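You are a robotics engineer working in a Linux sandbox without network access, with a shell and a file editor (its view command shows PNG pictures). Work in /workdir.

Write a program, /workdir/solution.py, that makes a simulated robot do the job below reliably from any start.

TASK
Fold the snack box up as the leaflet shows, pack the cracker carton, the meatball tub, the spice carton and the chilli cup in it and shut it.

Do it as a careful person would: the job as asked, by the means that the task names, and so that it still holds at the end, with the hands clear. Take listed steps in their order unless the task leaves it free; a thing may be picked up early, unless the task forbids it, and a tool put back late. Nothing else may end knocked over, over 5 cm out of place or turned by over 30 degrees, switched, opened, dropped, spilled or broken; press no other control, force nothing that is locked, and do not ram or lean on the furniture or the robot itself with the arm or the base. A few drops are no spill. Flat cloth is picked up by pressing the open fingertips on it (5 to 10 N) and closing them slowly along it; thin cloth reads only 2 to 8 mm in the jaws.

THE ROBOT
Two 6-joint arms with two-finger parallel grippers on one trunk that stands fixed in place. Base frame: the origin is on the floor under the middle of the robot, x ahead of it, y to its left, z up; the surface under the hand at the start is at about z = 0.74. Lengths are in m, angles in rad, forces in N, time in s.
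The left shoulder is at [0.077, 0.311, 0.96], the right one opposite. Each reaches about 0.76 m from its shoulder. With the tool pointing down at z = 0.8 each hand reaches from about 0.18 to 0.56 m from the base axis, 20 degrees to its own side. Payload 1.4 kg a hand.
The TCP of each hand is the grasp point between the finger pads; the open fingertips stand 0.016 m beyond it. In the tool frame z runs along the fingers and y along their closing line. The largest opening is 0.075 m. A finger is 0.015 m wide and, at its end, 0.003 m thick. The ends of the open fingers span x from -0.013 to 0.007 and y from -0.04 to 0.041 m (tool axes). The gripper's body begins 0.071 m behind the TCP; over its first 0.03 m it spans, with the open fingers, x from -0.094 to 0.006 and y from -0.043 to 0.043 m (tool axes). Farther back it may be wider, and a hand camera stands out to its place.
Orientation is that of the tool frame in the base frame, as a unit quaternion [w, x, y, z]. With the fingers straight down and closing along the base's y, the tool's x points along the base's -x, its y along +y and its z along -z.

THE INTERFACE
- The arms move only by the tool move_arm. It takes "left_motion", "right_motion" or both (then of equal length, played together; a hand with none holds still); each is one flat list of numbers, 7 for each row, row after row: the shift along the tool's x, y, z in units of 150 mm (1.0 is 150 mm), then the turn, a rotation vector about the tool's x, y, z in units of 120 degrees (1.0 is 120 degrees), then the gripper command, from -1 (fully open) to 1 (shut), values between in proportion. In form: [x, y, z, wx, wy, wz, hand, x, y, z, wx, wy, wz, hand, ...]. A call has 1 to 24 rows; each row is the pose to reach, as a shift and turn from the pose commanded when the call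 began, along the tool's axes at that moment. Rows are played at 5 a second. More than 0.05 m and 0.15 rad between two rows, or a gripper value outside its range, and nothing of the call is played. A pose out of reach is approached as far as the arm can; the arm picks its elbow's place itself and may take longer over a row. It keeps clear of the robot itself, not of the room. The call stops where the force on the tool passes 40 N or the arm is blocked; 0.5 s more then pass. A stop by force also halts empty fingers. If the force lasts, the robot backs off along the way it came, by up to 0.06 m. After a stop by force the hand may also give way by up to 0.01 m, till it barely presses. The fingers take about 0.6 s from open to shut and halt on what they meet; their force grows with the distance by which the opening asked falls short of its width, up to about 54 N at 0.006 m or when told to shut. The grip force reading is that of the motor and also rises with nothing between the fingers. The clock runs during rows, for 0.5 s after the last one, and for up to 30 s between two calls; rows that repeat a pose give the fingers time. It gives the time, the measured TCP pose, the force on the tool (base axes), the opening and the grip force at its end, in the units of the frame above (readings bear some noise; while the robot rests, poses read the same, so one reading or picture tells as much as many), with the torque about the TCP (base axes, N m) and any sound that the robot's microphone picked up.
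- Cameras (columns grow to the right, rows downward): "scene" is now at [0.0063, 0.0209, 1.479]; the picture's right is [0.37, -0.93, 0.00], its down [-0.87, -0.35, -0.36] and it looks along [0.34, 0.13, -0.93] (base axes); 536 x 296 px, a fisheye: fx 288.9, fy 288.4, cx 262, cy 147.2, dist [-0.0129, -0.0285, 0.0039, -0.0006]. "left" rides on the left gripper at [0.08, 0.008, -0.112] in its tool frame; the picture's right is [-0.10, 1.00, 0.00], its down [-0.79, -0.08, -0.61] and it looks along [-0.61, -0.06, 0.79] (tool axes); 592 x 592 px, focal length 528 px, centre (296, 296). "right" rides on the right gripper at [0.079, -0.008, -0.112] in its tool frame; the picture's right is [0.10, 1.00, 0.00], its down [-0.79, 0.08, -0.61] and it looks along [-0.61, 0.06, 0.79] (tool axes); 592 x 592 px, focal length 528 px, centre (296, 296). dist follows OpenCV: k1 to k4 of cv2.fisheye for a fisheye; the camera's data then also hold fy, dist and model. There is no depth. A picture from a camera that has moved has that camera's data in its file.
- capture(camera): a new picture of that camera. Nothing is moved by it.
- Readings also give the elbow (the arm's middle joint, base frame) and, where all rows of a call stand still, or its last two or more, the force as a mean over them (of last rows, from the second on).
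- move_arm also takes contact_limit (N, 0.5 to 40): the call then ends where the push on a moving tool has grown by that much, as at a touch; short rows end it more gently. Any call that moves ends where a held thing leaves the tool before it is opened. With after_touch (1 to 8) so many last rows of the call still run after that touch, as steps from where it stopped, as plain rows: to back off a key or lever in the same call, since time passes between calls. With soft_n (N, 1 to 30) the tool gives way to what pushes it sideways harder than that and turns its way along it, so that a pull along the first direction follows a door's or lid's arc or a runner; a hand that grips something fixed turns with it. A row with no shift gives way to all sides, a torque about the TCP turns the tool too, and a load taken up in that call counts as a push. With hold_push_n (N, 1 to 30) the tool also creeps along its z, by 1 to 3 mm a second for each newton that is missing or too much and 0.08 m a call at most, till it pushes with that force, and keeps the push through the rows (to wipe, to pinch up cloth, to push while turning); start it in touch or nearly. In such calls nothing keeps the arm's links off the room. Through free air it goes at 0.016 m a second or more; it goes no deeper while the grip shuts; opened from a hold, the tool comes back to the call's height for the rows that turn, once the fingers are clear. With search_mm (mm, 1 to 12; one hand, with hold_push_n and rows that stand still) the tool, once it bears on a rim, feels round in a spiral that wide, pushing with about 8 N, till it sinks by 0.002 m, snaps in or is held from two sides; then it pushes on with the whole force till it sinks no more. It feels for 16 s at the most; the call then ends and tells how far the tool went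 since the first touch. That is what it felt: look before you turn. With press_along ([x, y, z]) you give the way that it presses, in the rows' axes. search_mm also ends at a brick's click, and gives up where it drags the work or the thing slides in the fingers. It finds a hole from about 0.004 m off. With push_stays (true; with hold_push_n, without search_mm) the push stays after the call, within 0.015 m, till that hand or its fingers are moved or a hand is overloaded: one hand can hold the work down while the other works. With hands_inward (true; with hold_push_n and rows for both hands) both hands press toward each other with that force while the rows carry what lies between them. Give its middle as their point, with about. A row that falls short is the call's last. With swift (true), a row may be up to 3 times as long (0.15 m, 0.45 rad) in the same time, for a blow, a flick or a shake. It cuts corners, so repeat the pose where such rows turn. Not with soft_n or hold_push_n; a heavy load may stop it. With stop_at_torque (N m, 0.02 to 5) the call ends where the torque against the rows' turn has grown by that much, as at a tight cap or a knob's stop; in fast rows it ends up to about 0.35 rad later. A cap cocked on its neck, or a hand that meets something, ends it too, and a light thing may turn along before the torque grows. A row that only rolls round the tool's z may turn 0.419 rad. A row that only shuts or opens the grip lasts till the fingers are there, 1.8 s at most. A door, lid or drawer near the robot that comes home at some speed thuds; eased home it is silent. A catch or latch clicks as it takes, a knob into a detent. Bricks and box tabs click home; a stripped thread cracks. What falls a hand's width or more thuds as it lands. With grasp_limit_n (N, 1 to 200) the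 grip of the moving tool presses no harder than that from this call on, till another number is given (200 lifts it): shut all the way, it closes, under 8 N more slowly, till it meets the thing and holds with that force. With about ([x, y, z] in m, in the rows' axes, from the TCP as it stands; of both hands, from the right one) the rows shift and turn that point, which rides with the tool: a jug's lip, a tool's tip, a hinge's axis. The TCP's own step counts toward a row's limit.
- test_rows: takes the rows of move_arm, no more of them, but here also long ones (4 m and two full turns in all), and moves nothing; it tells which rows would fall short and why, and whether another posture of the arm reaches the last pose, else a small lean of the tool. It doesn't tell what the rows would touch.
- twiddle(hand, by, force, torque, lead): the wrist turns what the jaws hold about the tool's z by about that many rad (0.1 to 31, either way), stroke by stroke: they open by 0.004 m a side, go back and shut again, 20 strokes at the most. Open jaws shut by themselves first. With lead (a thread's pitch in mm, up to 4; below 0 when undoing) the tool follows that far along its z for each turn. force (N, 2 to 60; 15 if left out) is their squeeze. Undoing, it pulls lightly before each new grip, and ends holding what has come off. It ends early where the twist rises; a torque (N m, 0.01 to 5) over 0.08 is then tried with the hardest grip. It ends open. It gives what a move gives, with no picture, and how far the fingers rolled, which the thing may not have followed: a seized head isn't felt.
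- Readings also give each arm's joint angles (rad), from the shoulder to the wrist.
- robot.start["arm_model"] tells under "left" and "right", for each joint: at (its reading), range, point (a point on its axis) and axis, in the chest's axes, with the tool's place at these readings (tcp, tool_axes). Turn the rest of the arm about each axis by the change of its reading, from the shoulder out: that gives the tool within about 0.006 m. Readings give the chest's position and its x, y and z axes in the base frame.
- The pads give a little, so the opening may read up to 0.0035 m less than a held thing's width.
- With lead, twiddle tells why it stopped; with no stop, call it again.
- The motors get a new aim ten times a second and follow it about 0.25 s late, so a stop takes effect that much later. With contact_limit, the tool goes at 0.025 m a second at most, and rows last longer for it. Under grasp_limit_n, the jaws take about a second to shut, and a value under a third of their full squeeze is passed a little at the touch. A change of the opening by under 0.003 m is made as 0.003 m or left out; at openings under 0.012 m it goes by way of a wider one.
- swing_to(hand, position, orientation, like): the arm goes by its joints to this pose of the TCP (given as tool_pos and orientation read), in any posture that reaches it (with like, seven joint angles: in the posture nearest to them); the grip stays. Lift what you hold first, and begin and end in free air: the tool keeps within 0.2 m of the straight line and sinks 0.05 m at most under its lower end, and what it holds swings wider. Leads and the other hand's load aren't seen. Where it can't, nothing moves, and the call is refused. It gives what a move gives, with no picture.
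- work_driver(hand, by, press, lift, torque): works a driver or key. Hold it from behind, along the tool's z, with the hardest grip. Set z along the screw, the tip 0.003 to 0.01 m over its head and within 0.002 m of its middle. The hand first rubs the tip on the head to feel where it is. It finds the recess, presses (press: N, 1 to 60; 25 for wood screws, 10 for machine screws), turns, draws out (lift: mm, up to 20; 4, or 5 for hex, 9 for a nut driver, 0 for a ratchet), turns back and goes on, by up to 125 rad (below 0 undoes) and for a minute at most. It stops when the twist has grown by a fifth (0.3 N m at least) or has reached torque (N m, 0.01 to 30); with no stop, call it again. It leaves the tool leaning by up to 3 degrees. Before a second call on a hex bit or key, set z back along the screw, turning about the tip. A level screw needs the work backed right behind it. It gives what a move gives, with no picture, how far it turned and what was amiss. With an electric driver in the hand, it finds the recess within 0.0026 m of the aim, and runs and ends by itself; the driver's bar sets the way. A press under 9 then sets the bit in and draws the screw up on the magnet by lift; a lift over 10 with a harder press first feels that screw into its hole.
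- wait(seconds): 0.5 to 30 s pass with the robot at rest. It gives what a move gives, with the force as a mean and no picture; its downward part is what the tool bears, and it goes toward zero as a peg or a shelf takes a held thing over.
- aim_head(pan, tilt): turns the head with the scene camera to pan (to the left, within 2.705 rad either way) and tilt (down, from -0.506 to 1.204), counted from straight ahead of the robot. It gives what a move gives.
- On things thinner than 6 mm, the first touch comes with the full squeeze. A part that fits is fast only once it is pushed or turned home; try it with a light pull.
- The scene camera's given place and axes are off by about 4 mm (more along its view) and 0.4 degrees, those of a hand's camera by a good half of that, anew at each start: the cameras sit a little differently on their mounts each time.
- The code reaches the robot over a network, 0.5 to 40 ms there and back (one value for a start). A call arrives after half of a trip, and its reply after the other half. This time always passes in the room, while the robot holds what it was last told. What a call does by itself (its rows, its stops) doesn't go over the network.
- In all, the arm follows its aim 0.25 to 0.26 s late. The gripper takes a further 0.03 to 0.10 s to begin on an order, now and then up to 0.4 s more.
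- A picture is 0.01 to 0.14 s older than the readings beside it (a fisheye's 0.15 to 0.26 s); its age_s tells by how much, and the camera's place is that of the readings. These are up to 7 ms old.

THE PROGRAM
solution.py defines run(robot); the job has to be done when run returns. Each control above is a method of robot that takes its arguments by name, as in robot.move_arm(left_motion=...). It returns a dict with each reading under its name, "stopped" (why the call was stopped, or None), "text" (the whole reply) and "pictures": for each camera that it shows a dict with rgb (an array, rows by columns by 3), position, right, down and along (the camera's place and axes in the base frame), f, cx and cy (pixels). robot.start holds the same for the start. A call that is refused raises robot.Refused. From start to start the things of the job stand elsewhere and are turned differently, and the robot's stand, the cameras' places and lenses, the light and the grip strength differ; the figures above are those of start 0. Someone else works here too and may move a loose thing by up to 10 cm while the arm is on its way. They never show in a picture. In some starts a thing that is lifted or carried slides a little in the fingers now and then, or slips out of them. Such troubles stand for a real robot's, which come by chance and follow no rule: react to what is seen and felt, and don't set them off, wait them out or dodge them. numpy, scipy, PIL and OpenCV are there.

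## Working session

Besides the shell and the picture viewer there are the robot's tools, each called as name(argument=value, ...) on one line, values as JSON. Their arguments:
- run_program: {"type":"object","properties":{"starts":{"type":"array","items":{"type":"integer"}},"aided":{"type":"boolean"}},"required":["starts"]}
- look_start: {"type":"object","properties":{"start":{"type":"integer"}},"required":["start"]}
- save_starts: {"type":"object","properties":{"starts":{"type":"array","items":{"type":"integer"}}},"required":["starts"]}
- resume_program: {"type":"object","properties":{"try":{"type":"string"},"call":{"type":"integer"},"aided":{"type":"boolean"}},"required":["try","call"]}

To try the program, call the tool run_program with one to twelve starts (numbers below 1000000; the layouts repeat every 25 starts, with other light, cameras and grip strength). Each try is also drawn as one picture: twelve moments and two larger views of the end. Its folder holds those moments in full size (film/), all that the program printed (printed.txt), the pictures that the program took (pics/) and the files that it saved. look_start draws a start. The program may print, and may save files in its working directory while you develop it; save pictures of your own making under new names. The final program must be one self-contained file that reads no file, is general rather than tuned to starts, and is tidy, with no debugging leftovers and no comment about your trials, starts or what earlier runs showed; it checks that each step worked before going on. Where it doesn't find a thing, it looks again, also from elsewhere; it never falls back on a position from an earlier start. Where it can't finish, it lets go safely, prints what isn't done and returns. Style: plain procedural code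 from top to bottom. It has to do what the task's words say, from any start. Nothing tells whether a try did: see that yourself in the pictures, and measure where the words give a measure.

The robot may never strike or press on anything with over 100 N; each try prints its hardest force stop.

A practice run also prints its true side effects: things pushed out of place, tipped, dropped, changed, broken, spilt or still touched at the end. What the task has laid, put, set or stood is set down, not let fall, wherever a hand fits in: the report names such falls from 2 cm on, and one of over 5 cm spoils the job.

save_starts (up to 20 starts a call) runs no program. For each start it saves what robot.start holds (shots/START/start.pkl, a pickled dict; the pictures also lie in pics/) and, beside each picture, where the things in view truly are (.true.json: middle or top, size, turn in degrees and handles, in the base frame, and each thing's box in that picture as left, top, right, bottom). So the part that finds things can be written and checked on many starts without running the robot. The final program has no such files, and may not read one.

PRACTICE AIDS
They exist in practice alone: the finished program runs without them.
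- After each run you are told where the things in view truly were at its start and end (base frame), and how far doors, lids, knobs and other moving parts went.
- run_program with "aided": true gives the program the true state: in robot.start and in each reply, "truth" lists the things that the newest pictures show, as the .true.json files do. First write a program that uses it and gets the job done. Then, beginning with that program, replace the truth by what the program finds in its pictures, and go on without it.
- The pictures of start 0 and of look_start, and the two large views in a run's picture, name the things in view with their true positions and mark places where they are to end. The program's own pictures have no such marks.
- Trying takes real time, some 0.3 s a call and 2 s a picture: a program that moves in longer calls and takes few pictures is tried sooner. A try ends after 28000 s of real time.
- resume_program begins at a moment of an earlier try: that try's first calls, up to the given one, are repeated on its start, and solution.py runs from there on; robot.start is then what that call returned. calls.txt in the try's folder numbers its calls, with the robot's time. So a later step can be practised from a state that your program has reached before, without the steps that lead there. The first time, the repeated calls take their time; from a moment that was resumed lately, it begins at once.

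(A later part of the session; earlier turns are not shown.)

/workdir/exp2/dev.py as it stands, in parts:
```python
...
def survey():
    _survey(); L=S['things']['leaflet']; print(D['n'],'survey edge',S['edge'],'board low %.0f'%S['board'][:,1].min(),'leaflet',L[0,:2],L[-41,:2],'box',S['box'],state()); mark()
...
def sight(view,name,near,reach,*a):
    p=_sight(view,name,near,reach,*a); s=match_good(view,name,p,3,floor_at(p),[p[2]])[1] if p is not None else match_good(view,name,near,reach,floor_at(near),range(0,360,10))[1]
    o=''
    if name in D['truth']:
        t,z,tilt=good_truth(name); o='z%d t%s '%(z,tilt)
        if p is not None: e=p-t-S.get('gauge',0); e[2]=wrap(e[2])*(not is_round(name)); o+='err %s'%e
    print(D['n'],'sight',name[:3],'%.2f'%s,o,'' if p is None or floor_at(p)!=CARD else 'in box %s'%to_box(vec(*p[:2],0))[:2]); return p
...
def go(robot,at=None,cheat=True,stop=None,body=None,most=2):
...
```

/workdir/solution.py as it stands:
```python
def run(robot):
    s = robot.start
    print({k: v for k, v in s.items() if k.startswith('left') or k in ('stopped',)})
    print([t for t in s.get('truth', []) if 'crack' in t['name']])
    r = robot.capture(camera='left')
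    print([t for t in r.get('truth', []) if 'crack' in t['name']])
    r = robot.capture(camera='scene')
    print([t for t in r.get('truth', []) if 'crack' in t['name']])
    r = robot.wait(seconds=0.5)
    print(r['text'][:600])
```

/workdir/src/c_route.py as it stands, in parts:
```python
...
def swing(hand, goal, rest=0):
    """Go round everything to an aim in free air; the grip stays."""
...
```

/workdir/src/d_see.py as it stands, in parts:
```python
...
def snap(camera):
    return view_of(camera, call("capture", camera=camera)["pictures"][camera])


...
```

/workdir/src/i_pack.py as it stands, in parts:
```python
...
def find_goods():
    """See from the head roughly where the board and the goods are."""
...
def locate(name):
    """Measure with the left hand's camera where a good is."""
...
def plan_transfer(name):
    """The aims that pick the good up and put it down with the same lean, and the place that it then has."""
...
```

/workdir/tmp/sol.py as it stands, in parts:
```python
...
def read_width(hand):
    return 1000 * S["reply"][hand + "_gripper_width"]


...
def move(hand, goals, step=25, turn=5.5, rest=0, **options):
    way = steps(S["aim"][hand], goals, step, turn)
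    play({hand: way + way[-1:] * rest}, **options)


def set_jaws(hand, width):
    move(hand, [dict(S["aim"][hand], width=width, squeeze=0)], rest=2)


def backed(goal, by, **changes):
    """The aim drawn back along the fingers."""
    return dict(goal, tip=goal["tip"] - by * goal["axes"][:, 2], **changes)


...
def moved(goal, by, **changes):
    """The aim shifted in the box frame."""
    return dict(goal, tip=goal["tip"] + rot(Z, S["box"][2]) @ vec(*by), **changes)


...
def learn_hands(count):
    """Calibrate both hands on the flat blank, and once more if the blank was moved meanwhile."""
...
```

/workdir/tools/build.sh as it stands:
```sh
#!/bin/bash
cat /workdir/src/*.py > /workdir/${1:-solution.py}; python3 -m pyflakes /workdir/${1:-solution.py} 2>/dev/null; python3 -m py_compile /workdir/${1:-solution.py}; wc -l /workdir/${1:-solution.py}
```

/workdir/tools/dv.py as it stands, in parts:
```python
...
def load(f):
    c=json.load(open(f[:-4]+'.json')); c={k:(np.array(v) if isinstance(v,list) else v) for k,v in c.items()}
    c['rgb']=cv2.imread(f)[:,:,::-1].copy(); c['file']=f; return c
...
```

View /workdir/tmp/a.png

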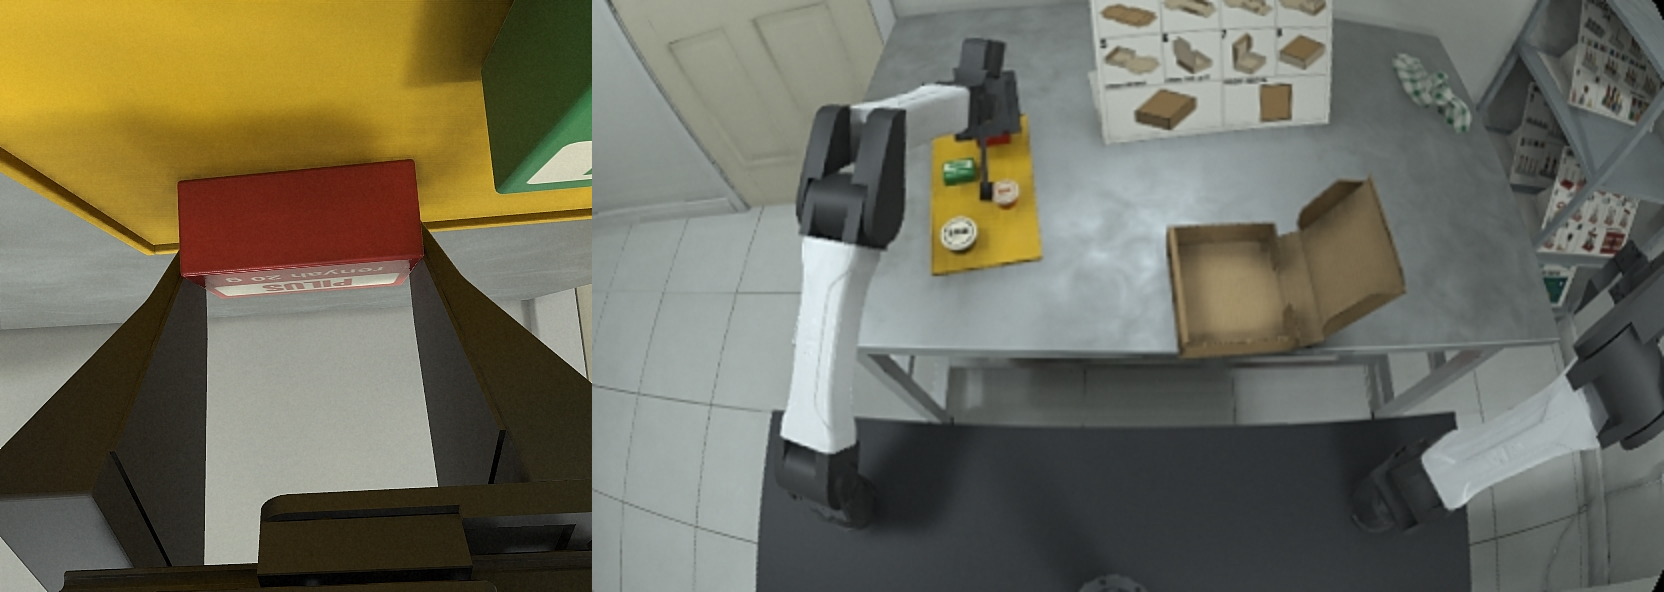

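```bash
cd /workdir && tools/build.sh >/dev/null 2>&1; cmp solution.py tmp/sol_112.py && echo restored; cat > tmp/g1.py <<'EOF'
import pickle,glob,sys,numpy as np
for d in sorted(glob.glob('runs/10[5-9]_*')+glob.glob('runs/11[01]_*')):
    try: L=pickle.load(open(d+'/log.pkl','rb'))
    except Exception as e: continue
    out=[]
    for i,e in enumerate(L):
        a=e.get('args',{})
        if a.get('grasp_limit_n')==7.5:
            p=[x for x in L[:i] if 'left_gripper_width' in x][-1]
            n=[x for x in L[i+1:] if 'left_gripper_width' in x][0]
            out.append('%.0f>%.1f(%.1f)>%.1f(%.1f)'%(p['left_gripper_width']*1e3,e['left_gripper_width']*1e3,e['left_grasp_force'],n['left_gripper_width']*1e3,n['left_grasp_force']))
    print(d[5:],' '.join(out))
EOF
python3 tmp/g1.py; grep -n "grasp_limit_n" src/*.py
```

```text
restored
105_start14 75>74.9(0.0)>74.9(0.0) 0>0.0(38.8)>0.0(39.2)
105_start17 75>75.0(0.0)>75.0(0.1) 0>0.0(37.7)>0.0(37.3) 0>0.0(37.5)>0.0(37.9)
105_start21 75>74.9(0.1)>74.9(0.1) 75>74.9(0.1)>74.9(0.1) 0>0.0(44.5)>0.0(44.5)
105_start5 75>75.1(0.0)>75.1(0.0) 0>0.0(40.3)>0.0(40.3)
106_start15 75>75.0(0.0)>75.0(0.1) 0>0.0(33.4)>0.0(34.4) 0>0.0(33.5)>0.0(34.5) 62>42.4(9.3)>42.3(8.6) 75>55.3(6.6)>55.3(6.5) 54>35.1(10.2)>35.1(10.8) 63>42.8(9.7)>42.8(9.5)
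106_start18 75>75.0(0.0)>75.0(0.2) 0>0.0(39.7)>0.0(38.7) 0>0.0(38.9)>0.0(39.0) 0>0.0(39.4)>0.0(39.5) 0>0.0(39.3)>0.0(39.5) 62>42.3(8.9)>42.3(9.4) 75>55.2(6.0)>55.2(6.0) 69>51.2(6.5)>51.2(6.7) 63>43.4(7.0)>43.1(6.6)
106_start23 75>74.9(0.0)>74.9(0.0) 0>0.0(40.1)>0.0(40.2) 0>0.0(41.1)>0.0(40.2)
106_start5 75>75.1(0.1)>75.1(0.1) 0>0.0(40.7)>0.0(40.4) 0>0.0(39.9)>0.0(40.4) 63>41.0(9.0)>41.0(9.1) 75>55.3(7.3)>55.3(7.3) 54>35.5(7.9)>35.5(7.9) 63>43.0(11.7)>43.0(12.1)
106_start8 75>75.1(0.0)>75.1(0.0) 0>0.0(33.2)>0.0(33.1) 0>0.0(33.1)>0.0(33.3) 62>42.4(8.2)>42.4(8.3) 75>55.4(7.8)>55.4(7.7) 69>51.3(7.5)>51.3(7.4) 63>42.9(10.5)>42.9(10.3)
106_start9 75>75.0(0.1)>75.0(0.0) 0>0.0(40.6)>0.0(41.1) 0>0.0(40.7)>0.0(40.5) 62>42.4(7.5)>42.4(7.3)
108_start28 75>75.0(0.1)>75.0(0.0) 75>75.0(0.1)>75.0(0.0) 0>0.0(38.5)>0.0(38.3) 0>0.0(38.6)>0.0(38.2) 75>64.2(5.4)>64.2(5.3) 74>55.2(9.9)>55.2(10.6) 69>51.2(6.9)>51.2(6.6) 63>42.8(7.6)>42.8(6.9)
108_start31 75>75.0(0.0)>75.0(0.2) 0>0.0(38.0)>0.0(37.7) 0>0.0(37.5)>0.0(37.4) 62>42.7(6.7)>42.7(6.6) 75>55.3(8.4)>55.3(8.1) 54>35.5(7.3)>35.5(7.2) 62>42.8(6.3)>42.8(6.9)
108_start34 75>75.0(0.0)>75.0(0.1) 0>0.0(35.4)>0.0(34.4) 0>0.0(35.2)>0.0(35.4) 63>42.7(7.3)>42.7(7.1) 75>54.7(11.0)>54.7(11.0) 53>35.4(7.7)>35.4(8.2) 63>43.3(6.2)>43.3(6.9)
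108_start35 75>74.9(0.0)>74.9(0.1) 0>0.0(38.9)>0.0(39.4) 0>0.0(39.2)>0.0(39.4)
108_start36 75>74.9(0.1)>74.9(0.1) 75>74.9(0.1)>74.9(0.1) 0>0.0(45.8)>0.0(46.3) 0>0.0(45.9)>0.0(45.7)
108_start48 75>75.0(0.0)>75.0(0.0) 0>0.0(40.2)>0.0(40.5) 0>0.0(40.0)>0.0(40.8) 62>42.4(9.2)>42.4(9.0) 75>54.9(6.7)>54.9(6.9) 69>51.3(7.8)>51.3(7.6) 63>43.3(6.3)>43.3(6.6)
109_start12 75>75.0(0.1)>75.0(0.1) 75>75.0(0.2)>75.0(0.1) 75>75.0(0.1)>75.0(0.0) 75>75.0(0.1)>75.0(0.2) 0>0.0(43.6)>0.0(43.6) 0>0.0(43.3)>0.0(43.5) 0>0.0(43.6)>0.0(44.0) 0>0.0(43.9)>0.0(44.1) 0>0.0(43.5)>0.0(43.5) 0>0.0(43.8)>0.0(43.9) 0>0.0(43.4)>0.0(43.8) 0>0.0(43.9)>0.0(44.1) 0>0.0(43.5)>0.0(43.5) 0>0.0(43.5)>0.0(44.3) 0>0.0(43.1)>0.0(43.2) 0>0.0(44.1)>0.0(43.7) 0>0.0(44.2)>0.0(43.9)
109_start13 75>75.0(0.0)>75.0(0.0) 0>0.0(36.5)>0.0(36.4) 0>0.0(36.6)>0.0(36.4) 62>42.6(6.5)>42.6(6.4) 74>55.2(10.4)>55.4(10.5) 54>35.3(10.6)>35.3(11.0) 63>43.0(10.8)>43.0(10.2)
109_start14 75>74.9(0.1)>74.9(0.1) 0>0.0(36.7)>0.0(36.6) 0>0.0(36.4)>0.0(36.6) 62>42.6(9.7)>42.6(9.7) 75>54.7(5.6)>54.7(5.7) 54>35.3(7.6)>35.3(8.3) 63>43.3(6.5)>43.3(6.7)
109_start31 75>75.0(0.0)>75.0(0.1) 0>0.0(37.6)>0.0(38.0) 0>0.0(38.2)>0.0(37.6) 62>42.7(8.8)>42.7(8.9) 75>55.3(9.5)>55.3(8.8) 54>35.5(6.8)>35.5(6.6) 62>42.8(6.5)>42.8(6.0)
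109_start35 75>74.9(0.1)>74.9(0.1) 0>0.0(38.9)>0.0(39.6) 0>0.0(39.3)>0.0(39.0) 75>64.0(6.6)>64.0(5.8) 74>54.6(8.7)>38.1(0.1) 75>54.9(6.9)>54.9(6.9) 71>50.8(11.7)>50.8(10.6) 62>43.0(11.4)>43.0(11.6)
109_start36 75>74.9(0.1)>74.9(0.1) 0>0.0(45.9)>0.0(45.8) 0>0.0(45.7)>0.0(46.3) 75>64.2(5.2)>64.2(5.7) 74>55.1(6.8)>55.1(7.0) 69>52.0(4.4)>52.0(4.8) 63>43.4(8.6)>43.4(8.6)
110_start12 75>75.0(0.0)>75.0(0.3) 0>0.0(44.8)>0.0(44.8) 0>0.0(45.0)>0.0(43.8) 0>0.0(44.5)>0.0(44.3) 64>41.9(8.8)>41.9(9.4) 75>54.8(11.5)>54.8(11.3) 53>34.9(7.8)>34.9(7.5) 62>43.2(7.3)>43.2(7.8)
110_start16 75>75.0(0.1)>75.0(0.0) 0>0.0(40.8)>0.0(40.7) 0>0.0(41.4)>0.0(40.8) 62>42.5(10.2)>42.5(9.5) 75>55.0(5.6)>55.0(5.6) 69>51.5(7.0)>51.5(7.1) 63>42.9(9.9)>42.9(9.6)
110_start17 75>75.0(0.1)>75.0(0.1) 0>0.0(40.4)>0.0(40.7) 0>0.0(41.0)>0.0(40.3) 62>42.7(8.1)>42.7(7.1) 75>55.7(6.4)>55.7(6.7) 71>51.0(11.0)>51.0(10.3) 62>43.1(9.1)>43.1(9.3)
110_start19 
110_start20 75>75.0(0.0)>75.0(0.0) 0>0.0(36.1)>0.0(36.4) 0>0.0(36.3)>0.0(36.0) 62>42.6(7.8)>42.6(8.0) 75>55.2(5.3)>55.2(5.2) 54>35.4(6.9)>35.4(7.1) 63>43.0(9.5)>43.0(9.5)
110_start21 75>74.9(0.1)>74.9(0.0) 0>0.0(40.8)>0.0(40.7) 0>0.0(41.2)>0.0(41.3) 62>42.5(6.9)>42.5(7.3) 74>54.7(11.3)>54.7(11.8) 54>35.3(7.5)>35.3(7.7) 63>42.8(9.1)>42.8(9.4)
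110_start22 75>75.1(0.1)>75.1(0.1) 75>75.1(0.0)>75.1(0.1) 0>0.0(45.8)>0.0(45.6) 0>0.0(45.3)>0.0(45.4) 62>42.5(7.9)>42.5(6.9) 75>55.4(8.6)>55.4(8.2) 54>35.4(7.3)>35.4(7.7) 63>42.8(12.4)>42.8(12.0)
110_start24 75>74.9(0.1)>74.9(0.1) 0>0.0(38.5)>0.0(38.2) 0>0.0(38.9)>0.0(38.8) 62>42.2(8.6)>42.2(9.2) 75>55.4(7.1)>55.0(5.1) 69>51.2(6.4)>51.2(7.1) 63>42.9(10.0)>42.9(9.9)
110_start37 75>75.0(0.1)>75.0(0.1) 0>0.0(41.8)>0.0(41.8) 0>0.0(41.8)>0.0(42.0) 63>43.0(5.5)>43.0(5.3) 75>54.7(6.7)>54.7(6.7) 56>35.6(4.4)>35.6(4.4) 62>42.9(6.9)>42.9(7.0)
110_start43 75>75.1(0.0)>75.1(0.0) 0>0.0(32.3)>0.0(33.1) 0>0.0(32.6)>0.0(33.2) 62>42.7(6.8)>42.7(6.6) 74>54.9(7.4)>54.9(7.2) 71>50.9(10.3)>50.9(9.9) 63>43.0(10.8)>43.0(9.9)
111_start19 75>74.9(0.0)>74.9(0.1) 0>0.0(36.7)>0.0(36.8) 0>0.0(37.0)>0.0(36.9) 61>42.2(7.0)>42.2(7.6) 75>54.7(6.8)>54.7(6.6) 71>33.9(0.1)>53.8(0.1) 71>51.2(7.4)>51.2(7.4) 63>42.9(10.7)>42.9(10.4)
111_start25 75>74.9(0.0)>74.9(0.0) 0>0.0(41.7)>0.0(41.0) 0>0.0(41.5)>0.0(41.2) 62>42.1(9.9)>42.1(10.5) 75>55.4(7.6)>55.4(8.0) 69>51.5(7.1)>51.5(7.4) 63>43.3(10.4)>43.3(9.7)
111_start26 75>74.9(0.0)>74.9(0.0) 0>0.0(46.0)>0.0(45.4) 0>0.0(46.0)>0.0(46.0) 64>42.2(7.5)>42.2(7.1) 75>54.7(6.6)>54.7(7.4) 71>51.3(7.5)>51.3(8.2) 63>42.9(10.9)>42.9(11.1)
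111_start29 75>75.0(0.1)>75.0(0.2) 0>0.0(40.4)>0.0(39.4) 0>0.0(40.3)>0.0(39.8) 62>42.4(9.3)>42.4(9.9) 75>55.2(5.8)>55.2(6.5) 54>35.2(11.2)>35.6(6.8) 63>43.2(7.6)>21.6(0.0) 63>43.2(5.6)>43.2(5.7)
111_start30 75>75.0(0.1)>75.0(0.1) 0>0.0(39.3)>0.0(39.0) 0>0.0(38.8)>0.0(38.7) 63>42.5(8.9)>42.5(9.1) 74>55.0(8.2)>55.0(8.5) 54>35.4(8.1)>35.4(7.5) 63>42.6(9.9)>42.6(9.9)
111_start33 75>74.9(0.1)>74.9(0.0) 0>0.0(40.2)>0.0(39.7) 0>0.0(40.0)>0.0(39.8) 62>42.2(8.5)>42.2(9.3) 75>55.4(7.0)>55.4(6.3) 69>51.2(6.2)>51.2(6.8) 63>42.6(7.7)>42.6(7.1)
111_start40 75>74.9(0.0)>74.9(0.0) 0>0.0(38.4)>0.0(38.0) 0>0.0(38.3)>0.0(38.0) 62>42.4(8.8)>42.4(8.6) 75>55.4(5.9)>55.4(6.4) 54>35.4(10.7)>35.4(9.8) 63>42.9(6.4)>42.9(6.1)
111_start44 75>75.0(0.0)>75.0(0.0) 0>0.0(43.2)>0.0(43.4) 0>0.0(44.4)>0.0(43.6) 61>42.3(9.2)>42.3(9.1) 75>54.9(5.0)>54.9(4.4) 71>51.0(11.2)>51.0(12.0) 63>42.8(9.3)>42.8(8.1)
src/g_hold.py:69:    move("left", [dict(goal, width=9, squeeze=9)], rest=3, grasp_limit_n=25)
src/g_hold.py:110:    move("right", [beside_ear(ear, 145, 22)], rest=2, grasp_limit_n=7.5)
src/g_hold.py:121:            move("right", [hooked(ear, inner, 1, 43, INNER, 9, 43)], step=4, rest=2, grasp_limit_n=22)
src/g_hold.py:152:        move("right", [pinching(grip)], rest=3, grasp_limit_n=force)
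src/h_fold.py:38:    move("right", [moved(behind_edge(now, 45), (9 * s, 0, 12))], grasp_limit_n=50)
src/h_fold.py:94:    move("right", [astride(now, 12)], step=15, grasp_limit_n=45)
src/h_fold.py:184:            move("left", [at((0, 82, 7), axes, 9, 1, -Z, 9)], rest=5, grasp_limit_n=50)
src/i_pack.py:186:    move("left", [pick], rest=9, grasp_limit_n=7.5)
```

```bash
cd /workdir && cat src/f_survey.py src/e_look.py
```

```text
# ------------------------------------------------------------------ the surroundings

LEAFLET = vec(193, 420, 265)  # how far it leans back, its width and its height
BOARD_TOP = 9
PLATE_HIDES = 195  # the x up to which the trunk's plate hides the table from the head


def brightness(view):
    return np.log(view["rgb"].mean(2) + 10)


def find_table_edge(view):
    """The x from which on the table lies: the farthest line across the top view at which the brightness steps."""
    image = top_view(view, np.where(view["clear"] & ~card_mask(view), brightness(view), np.nan).astype(np.float32))
    steps_seen = [PLATE_HIDES]
    for slope in np.linspace(-0.06, 0.06, 13):
        sheared = cv2.warpAffine(image, np.float32([[1, 0, 0], [slope, 1, -200 * slope]]), image.shape[::-1])[:130, 100:380]
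        step = sheared[2:] - sheared[:-2]
        strong = np.maximum((step > 0.08).sum(1), (step < -0.08).sum(1)) > np.maximum(40, 0.7 * np.isfinite(step).sum(1))
        steps_seen += list(TOP_STEP * np.flatnonzero(strong))
    return max(steps_seen)


def leaflet_points(x, y, yaw, across, up):
    return vec(x, y, TABLE) + np.stack([up, across, up], -1) * LEAFLET @ rot(Z, yaw).T


def find_leaflet(view):
    """Points all over the leaflet: the leaning sheet whose rim is brighter than what lies beside it."""
    image, best = np.where(view["clear"], brightness(view), np.nan).astype(np.float32), (-np.inf,)
    run, ends = np.linspace(0.02, 0.98, 16), np.ones(16)
    across, up = np.r_[run - 0.5, -ends / 2, ends / 2], np.r_[0 * ends, run * 0.8, run * 0.8]
    inward = np.r_[0 * ends, ends, -ends] * 0.015, np.r_[ends, 0 * ends, 0 * ends] * 0.02
    places = np.mgrid[480:840:5, -540:160:6, 0:1].reshape(3, -1, 1).transpose(1, 2, 0)
    for yaw in range(-36, 37, 2):
        rims = (leaflet_points(0, 0, yaw, across + s * inward[0], up + s * inward[1]) for s in (1, -1))
        inner, outer = (sample(image, project(view, places + rim)) for rim in rims)
        scores = np.nan_to_num(np.clip(inner - outer, -0.15, 0.15) - 0.04).sum(1)
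        best = max(best, (scores.max(), *places[scores.argmax(), 0, :2], yaw))
    return leaflet_points(*best[1:], *np.mgrid[-0.5:0.51:0.025, 0:1.01:0.025].reshape(2, -1))


def find_board(view):
    """The outline of the yellow board that the goods stand on."""
    yellow = top_view(view, np.uint8(board_mask(view)), BOARD_TOP)
    _, labels, sizes, _ = cv2.connectedComponentsWithStats(cv2.morphologyEx(yellow, cv2.MORPH_OPEN, np.ones((2, 2))))
    if len(sizes) < 2:
        raise Trouble("the goods' board is not in view")
    return cv2.boxPoints(cv2.minAreaRect(np.float32(TOP_GRID[labels == 1 + sizes[1:, 4].argmax(), :2])))


def board_points(height):
    a, b, c, d = np.c_[S["board"], [TABLE + height] * 4]
    return np.linspace(np.linspace(a, b, 25), np.linspace(d, c, 25), 25).reshape(-1, 3)


def survey():
    """With the arms out of the way, find the blank, the leaflet, the board and the table's edge."""
    S["box"], S["angles"] = TOP_GRID.mean((0, 1)), dict.fromkeys(CREASES, 0.0)
    park()
    for pan, tilt in ((0, 1.12), (-0.25, 1.18), (0.25, 1.05)):
        call("aim_head", pan=pan, tilt=tilt)
        view = snap("scene")
        S["box"], _, share = search_box(view, range(-180, 180, 3))
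        if share > 0.4:
            adjust([view], place_knobs(), (8, 4))
            S["edge"], S["board"] = find_table_edge(view), find_board(view)
            S["things"] = {"leaflet": find_leaflet(view), "board": board_points(35)}
            return
    raise Trouble("the flat box is not in view")


# ------------------------------------------------------------------ looking

# An arm's errors: 6 joint offsets, 6 joints' flex, its base's shift and turn, its camera's shift and turn.
USUAL_ERRORS = vec(*[0] * 7, 0.0005, 0.002, 0.009, 0.009, 0, *[0] * 12)
ERROR_SPREAD = vec(*[0.02] * 3, *[0.05] * 3, 1e-6, 0.002, 0.003, 0.012, 0.015, 0.01,
                   *[12] * 3, *[0.012] * 3, *[2.5] * 3, *[0.004] * 3)
PARKED = {"left": aim([250, 500, 980], lean(225, 15, -90), OPEN), "right": aim([200, -600, 980], lean(115, 15, -90), OPEN)}


def park():
    for hand in HANDS:
        if np.linalg.norm(S["aim"][hand]["tip"] - PARKED[hand]["tip"]) > 5:
            swing(hand, PARKED[hand])


def outlooks(hand, targets, count, far, steep=0.64):
    """Aims in free air from which the hand's camera sees one of the targets steeply from above."""
    chance, room, goals = np.random.default_rng(S["looks"]), room_around(hand, OPEN), []
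    offset, turn = S["mount"][hand]
    S["looks"] += 1
    for _ in range(4000):
        axes = lean(*chance.uniform([0, 0, 0], [360, 50, 360]))
        sight = axes @ turn @ unit(vec(0, -0.2, 1))
        goal = aim(chance.choice(targets) - chance.uniform(*far) * sight + axes @ (FINGER_END * Z - offset), axes, OPEN)
        if sight[2] < -steep and spare(hand, goal) > 0.2 and room(joints_for(hand, goal)) > 35:
            goals.append(goal)
            if len(goals) == count:
                break
    return goals


def telling_views(hand, goals, knobs, count, haste):
    """Those of the aims whose pictures together tell most about the knobs, in a short round."""
    news, q, known, chosen = [], joints_for(hand, S["aim"][hand]), np.eye(len(knobs)), []
    for goal in goals:
        view = {"camera": hand, "lens": S["lens"][hand], "q": joints_for(hand, goal), "nudge": np.zeros(6)}
        view["clear"] = clear_of_robot(view, (int(2 * view["lens"]["cy"]), int(2 * view["lens"]["cx"])))
        slopes = slopes_of(misfit_of(view, *card_edges(view)[:4]), knobs + own_knobs(view, LEEWAY))[1] / 3
        shared, own = slopes[:-6], slopes[-6:]
        told = shared @ shared.T - shared @ own.T @ np.linalg.solve(own @ own.T + np.eye(6), own @ shared.T)
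        news.append((told, view["q"], goal))
    for _ in range(min(count, len(news))):
        gains = [np.linalg.slogdet(known + told)[1] - haste * np.linalg.norm(place - q) for told, place, _ in news]
        chosen.append(news.pop(np.argmax(gains)))
        known = known + chosen[-1][0]
    while chosen:
        _, q, goal = chosen.pop(np.argmin([np.linalg.norm(place - q) for _, place, _ in chosen]))
        yield goal


def snap_from(hand, goal):
    """A view from this aim, or None where the arm doesn't get there."""
    if read_width(hand) < OPEN - 3:
        set_jaws(hand, OPEN)
    try:
        swing(hand, goal, rest=3)
    except Trouble:
        return None
    return snap(hand)


def support(views, among=None, afresh=True):
    """How many of these rim points the views show where they are expected, and how many they should show."""
    for view in views * afresh:
        match_card(view, 3)
    rims, found = (np.concatenate(part) for part in zip(*[view["support"] for view in views]))
    found = found if among is None else found[among[rims]]
    return int(found.sum()), len(found)


def register(view):
    """Find by how much the camera of this view is off, the box's place being known. Tells whether that worked."""
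    seeming, (place, axes) = search_box(view, S["box"][2] + np.arange(-8, 9, 2), 60)[0], camera_pose(view)
    turn = rot(Z, S["box"][2] - seeming[2])
    moved = turn @ (place - [*seeming[:2], 0]) + [*S["box"][:2], 0]
    view["nudge"][:] = *((moved - place) @ axes), *unspin(axes.T @ turn @ axes)
    adjust([view], [], (20, 14, 8, 5, 3), leeway=(15, 0.05))
    found, expected = support([view])
    return found > max(40, 0.7 * expected)


def calibrate(hand, count):
    """Learn where the hand truly is, and how its joints drag, from views of the flat blank."""
    errors, views, drags = S["errors"][hand], [], []
    knobs = [(errors, i, USUAL_ERRORS[i], ERROR_SPREAD[i]) for i in range(24)]
    for _ in range(3):
        for goal in telling_views(hand, outlooks(hand, card_points(), 70, (200, 330)), knobs, count - len(views), 0):
            view = snap_from(hand, goal)
            if view and register(view):
                views.append(view)
                drags.append((joints_at(hand, *S["sent"][hand]) - view["q"]) * S["sense"][hand])
                adjust(views, knobs, (4,))
        if len(views) >= 0.8 * count:
            adjust(views, knobs, (3, 2))
            S["lag"][hand] = np.clip(np.median(drags, axis=0), 0, 3 * USUAL_LAG)
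            return views
    raise Trouble("the " + hand + " hand's camera does not show the blank well enough")


def agreement(views):
    """How well the views bear the box out; cut edges, which show best, count threefold."""
    found, expected = vec(*support(views)) + 2 * vec(*support(views, RIM_CUT, False))
    return (found - 0.45 * expected) / 3


def place_knobs():
    return [(S["box"], i, S["box"][i], spread) for i, spread in enumerate((15, 15, 8))]


def doubt(name, doubtful):
    if is_locked(name):
        return 0.3
    return 40 if name in doubtful else 1 if abs(S["angles"][name]) < 3 else 4


def angle_knobs(doubtful):
    return [(S["angles"], name, S["angles"][name], doubt(name, doubtful)) for name in CREASES]


def steady(doubtful):
    """The panels that can be trusted to stand as they are thought to."""
    loose = [*doubtful, "back wall"] if S["angles"]["back wall"] > 5 else doubtful
    return [name for name in PANELS if not any(name in family(other) for other in loose) or is_locked(name)]


def place_box(view, folds, others=()):
    """Find the box in the scene picture; it is folded in one of these ways or, less likely, in one of the others."""
    was, covering, results = S["box"], [], []
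    for S["angles"] in others:
        covering.append((search_box(view, was[2] + np.arange(-42, 43, 6), 200)[1], S["angles"]))
    for angles in [*folds, *[angles for _, angles in sorted(covering, key=lambda pair: -pair[0])[:4]]]:
        S["box"], S["angles"] = was, dict(angles)
        S["box"] = search_box(view, was[2] + np.arange(-45, 46, 3), 200)[0]
        view["nudge"][:] = 0
        adjust([view], place_knobs(), (16, 8, 4), steady(["back wall"] * bool(others)))
        if others:
            adjust([view], [(S["angles"], name, S["angles"][name], 8) for name in SHUT], (20, 12, 6), family("back wall"))
        results.append((agreement([view]) + 5 * (len(results) < len(folds)), S["box"], S["angles"]))
    _, S["box"], S["angles"] = max(results, key=lambda result: result[0])


def remember(view):
    """Keep in mind which of the box's edges the scene picture shows."""
    match_card(view, 3)
    rims, found = view["support"]
    S["seen"] = view["nudge"], np.isin(np.arange(len(RIM)), rims[found])


def find_box(folds, others=()):
    park()
    view = snap("scene")
    place_box(view, folds, others)
    remember(view)
    return view


def choose(views, guesses, spread):
    """Take that of the guessed angles with which the box's edges agree best with the views."""
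    usual, worth = dict(S["angles"]), []
    for guess in guesses:
        S["angles"].update(guess)
        worth.append(agreement(views) - 2 * (sum(guess[name] - usual[name] for name in guess) / spread)**2)
    S["angles"].update(guesses[np.argmax(worth)])


def scan(views, name, spread):
    """Try the angles round the supposed one; with the back wall's, also the slopes of the lid."""
    now, reach = S["angles"][name], min(4 * spread, 24 if name in ("back wall", "lid") else 200)
    step, least = {"back wall": 8, "lid": 2}.get(name, 4), -90 if name == "flap" else -10
    angles = np.unique(np.clip(now + np.arange(-reach, reach + 1, step), least, 116))
    if name == "back wall":
        slopes = S["angles"]["lid"] + now + np.arange(-21, 22, 3)
        choose(views, [{name: angle, "lid": slope - angle} for angle in angles for slope in slopes], spread)
    else:
        choose(views, [{name: angle} for angle in angles], spread)


def fit_box(views, doubtful):
    """Fit the box's place and angles to the views. Tells whether they bear the result out."""
    adjust(views, place_knobs(), (20, 12, 6), steady(doubtful))
    for name in CREASES:
        found, expected = support(views, rims_of(family(name) if name in ("front wall", "lid") else [name]))
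        if name in ROLLED:
            if name == "front wall" and not S["seated"] and (set(ROLLED) & set(doubtful) or found < 0.6 * (expected - 4)):
                loose = [(wall, 0) for wall in range(0, 64, 4)] + [(wall, curl) for wall in (45, 52) for curl in range(6, 124, 6)]
                choose(views, [ROLLED] + [{"front wall": wall, **curled(curl)} for wall, curl in loose], 150)
        elif name in doubtful:
            scan(views, name, 40)
        elif found < 0.7 * (expected - 4) and not is_locked(name):
            scan(views, name, 6)
    adjust(views, place_knobs() + angle_knobs(doubtful), (8, 6, 4, 3))
    found, expected = support(views)
    edges = [support(views, rims_of(family(name)) & RIM_CUT, False) for name in set(doubtful) - set(steady(doubtful))]
    return found > max(8, 0.6 * expected) and (is_shut() or all(seen > max(8, 0.48 * wanted) for seen, wanted in edges))


def measure(views, doubtful, hands):
    """Add views from these hands, one after the other, till they show how the box stands. Tells whether they did."""
    targets = [from_box(on_panel(name, [*np.mean(PANELS[name][3], axis=0), 1])) for name in ["base", *doubtful]]
    for hand in hands:
        swaying = [{"lid": S["angles"]["lid"] + by} for by in (-15, 15) if "lid" not in steady(doubtful)]
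        S["things"]["lid"] = np.vstack([card_points(changes) for changes in [{}, *swaying]])
        goals = outlooks(hand, targets, 24, (230, 380))
        more = [snap_from(hand, goal) for goal in telling_views(hand, goals, place_knobs() + angle_knobs(doubtful), 2, 0.7)]
        views += [view for view in more if view]
        park()
        del S["things"]["lid"]
        if any(more) and fit_box(views, doubtful):
            return True
    return False


def lid_folds():
    """The box as it is thought to be, but with back wall and lid in all the ways in which they may stand."""
    return [{**S["angles"], "back wall": wall, "lid": lid} for wall in (0, 25, 48, 70, 87) for lid in (0, 20, 40, 57, 72, 94)
            if lid < 60 or wall > 60]


def look(doubtful=(), before=None):
    """Measure where the box stands and how it is folded; before holds the angles that it had before the last step."""
    folds = [S["angles"]] + [before] * bool(doubtful)
    if is_rolled() and "inner wall" in doubtful:
        folds.append({**S["angles"], "front wall": 50, **curled(100)})
    others = lid_folds() * ("lid" not in steady(doubtful))
    for hands in (("right", "left"), ("left", "right", "left"), ("right", "left", "right", "left")):
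        view = find_box(folds, others)
        if not S["calibrated"] or measure([view], doubtful, hands):
            remember(view)
            return
    raise Trouble("the pictures do not show how the box stands")
```

```bash
cd /workdir; cat tools/build.sh; cat tools/ed.py
```

```text
#!/bin/bash
cat /workdir/src/*.py > /workdir/${1:-solution.py}; python3 -m pyflakes /workdir/${1:-solution.py} 2>/dev/null; python3 -m py_compile /workdir/${1:-solution.py}; wc -l /workdir/${1:-solution.py}
def sub(p,*pairs):
    p='/workdir/'+(p if '/' in p else 'src/'+p); s=open(p).read()
    for a,b in pairs:
        assert s.count(a)==1,(p,a,s.count(a)); s=s.replace(a,b)
    open(p,'w').write(s)
def between(p,a,b,new):
    p='/workdir/'+(p if '/' in p else 'src/'+p); s=open(p).read(); i=s.index(a); j=s.index(b,i) if b else len(s)
    open(p,'w').write(s[:i]+new+s[j:])
```

```bash
cd /workdir && cat > exp2/grip.py <<'EOF'
import dev
from dev import *
def body():
    g=dev
    g.survey(); g.learn_hands(6); g.find_goods()
    for name in GOODS:
        g.locate(name)
        pick, put, packed = plan_transfer(name)
        span, place, closing = pick["width"], S["goods"][name], pick["axes"][:, 1]
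        wide=min(OPEN, span + 18)
        set_jaws("left", wide)
        swing("left", moved(backed(pick, 50), 12 * Z, width=wide), rest=3)
        seen = g.sight(snap("left"), name, place, 20, 0.4)
        if seen is None: continue
        pick["tip"] += closing * (closing[:2] @ (seen - place)[:2])
        move("left", [moved(pick, z * Z, width=wide) for z in (30, 0)], step=10, rest=1)
        def close(sq,limit,rest=9):
            move("left", [dict(pick,squeeze=sq)], rest=rest, grasp_limit_n=limit)
            o='%.1f(%.1f)'%(read_width("left"),S['reply']['left_grasp_force'])
            w=read_width("left")
            move("left", [dict(pick,width=wide,squeeze=0)], rest=3)
            print(o,end=' ')
            return w
        print(name,'span',span)
        print(' B3',end=' ')
        for i in range(5): close(3,7.5,6)
        print('\n B4',end=' ')
        for i in range(5): close(4,7.5,6)
        print('\n A',end=' ')
        for i in range(12):
            if close(span,7.5)<span-5: break
        print('\n C',end=' ')
        for sq in (1,1.5,2,2.5,3,3.5,4,4.5,5,5.5,6,7,8,10,13):
            print('[%g]'%sq,end=''); close(sq,200,4)
        print()
        move("left", [moved(pick, 70 * Z, width=wide)], step=14)
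def run(robot): dev.go(robot,body=body,cheat=False)
EOF
printf "import sys; sys.path.insert(0,'/workdir/exp2')\nfrom grip import run\n" > solution.py
```

```text
(no output)
```

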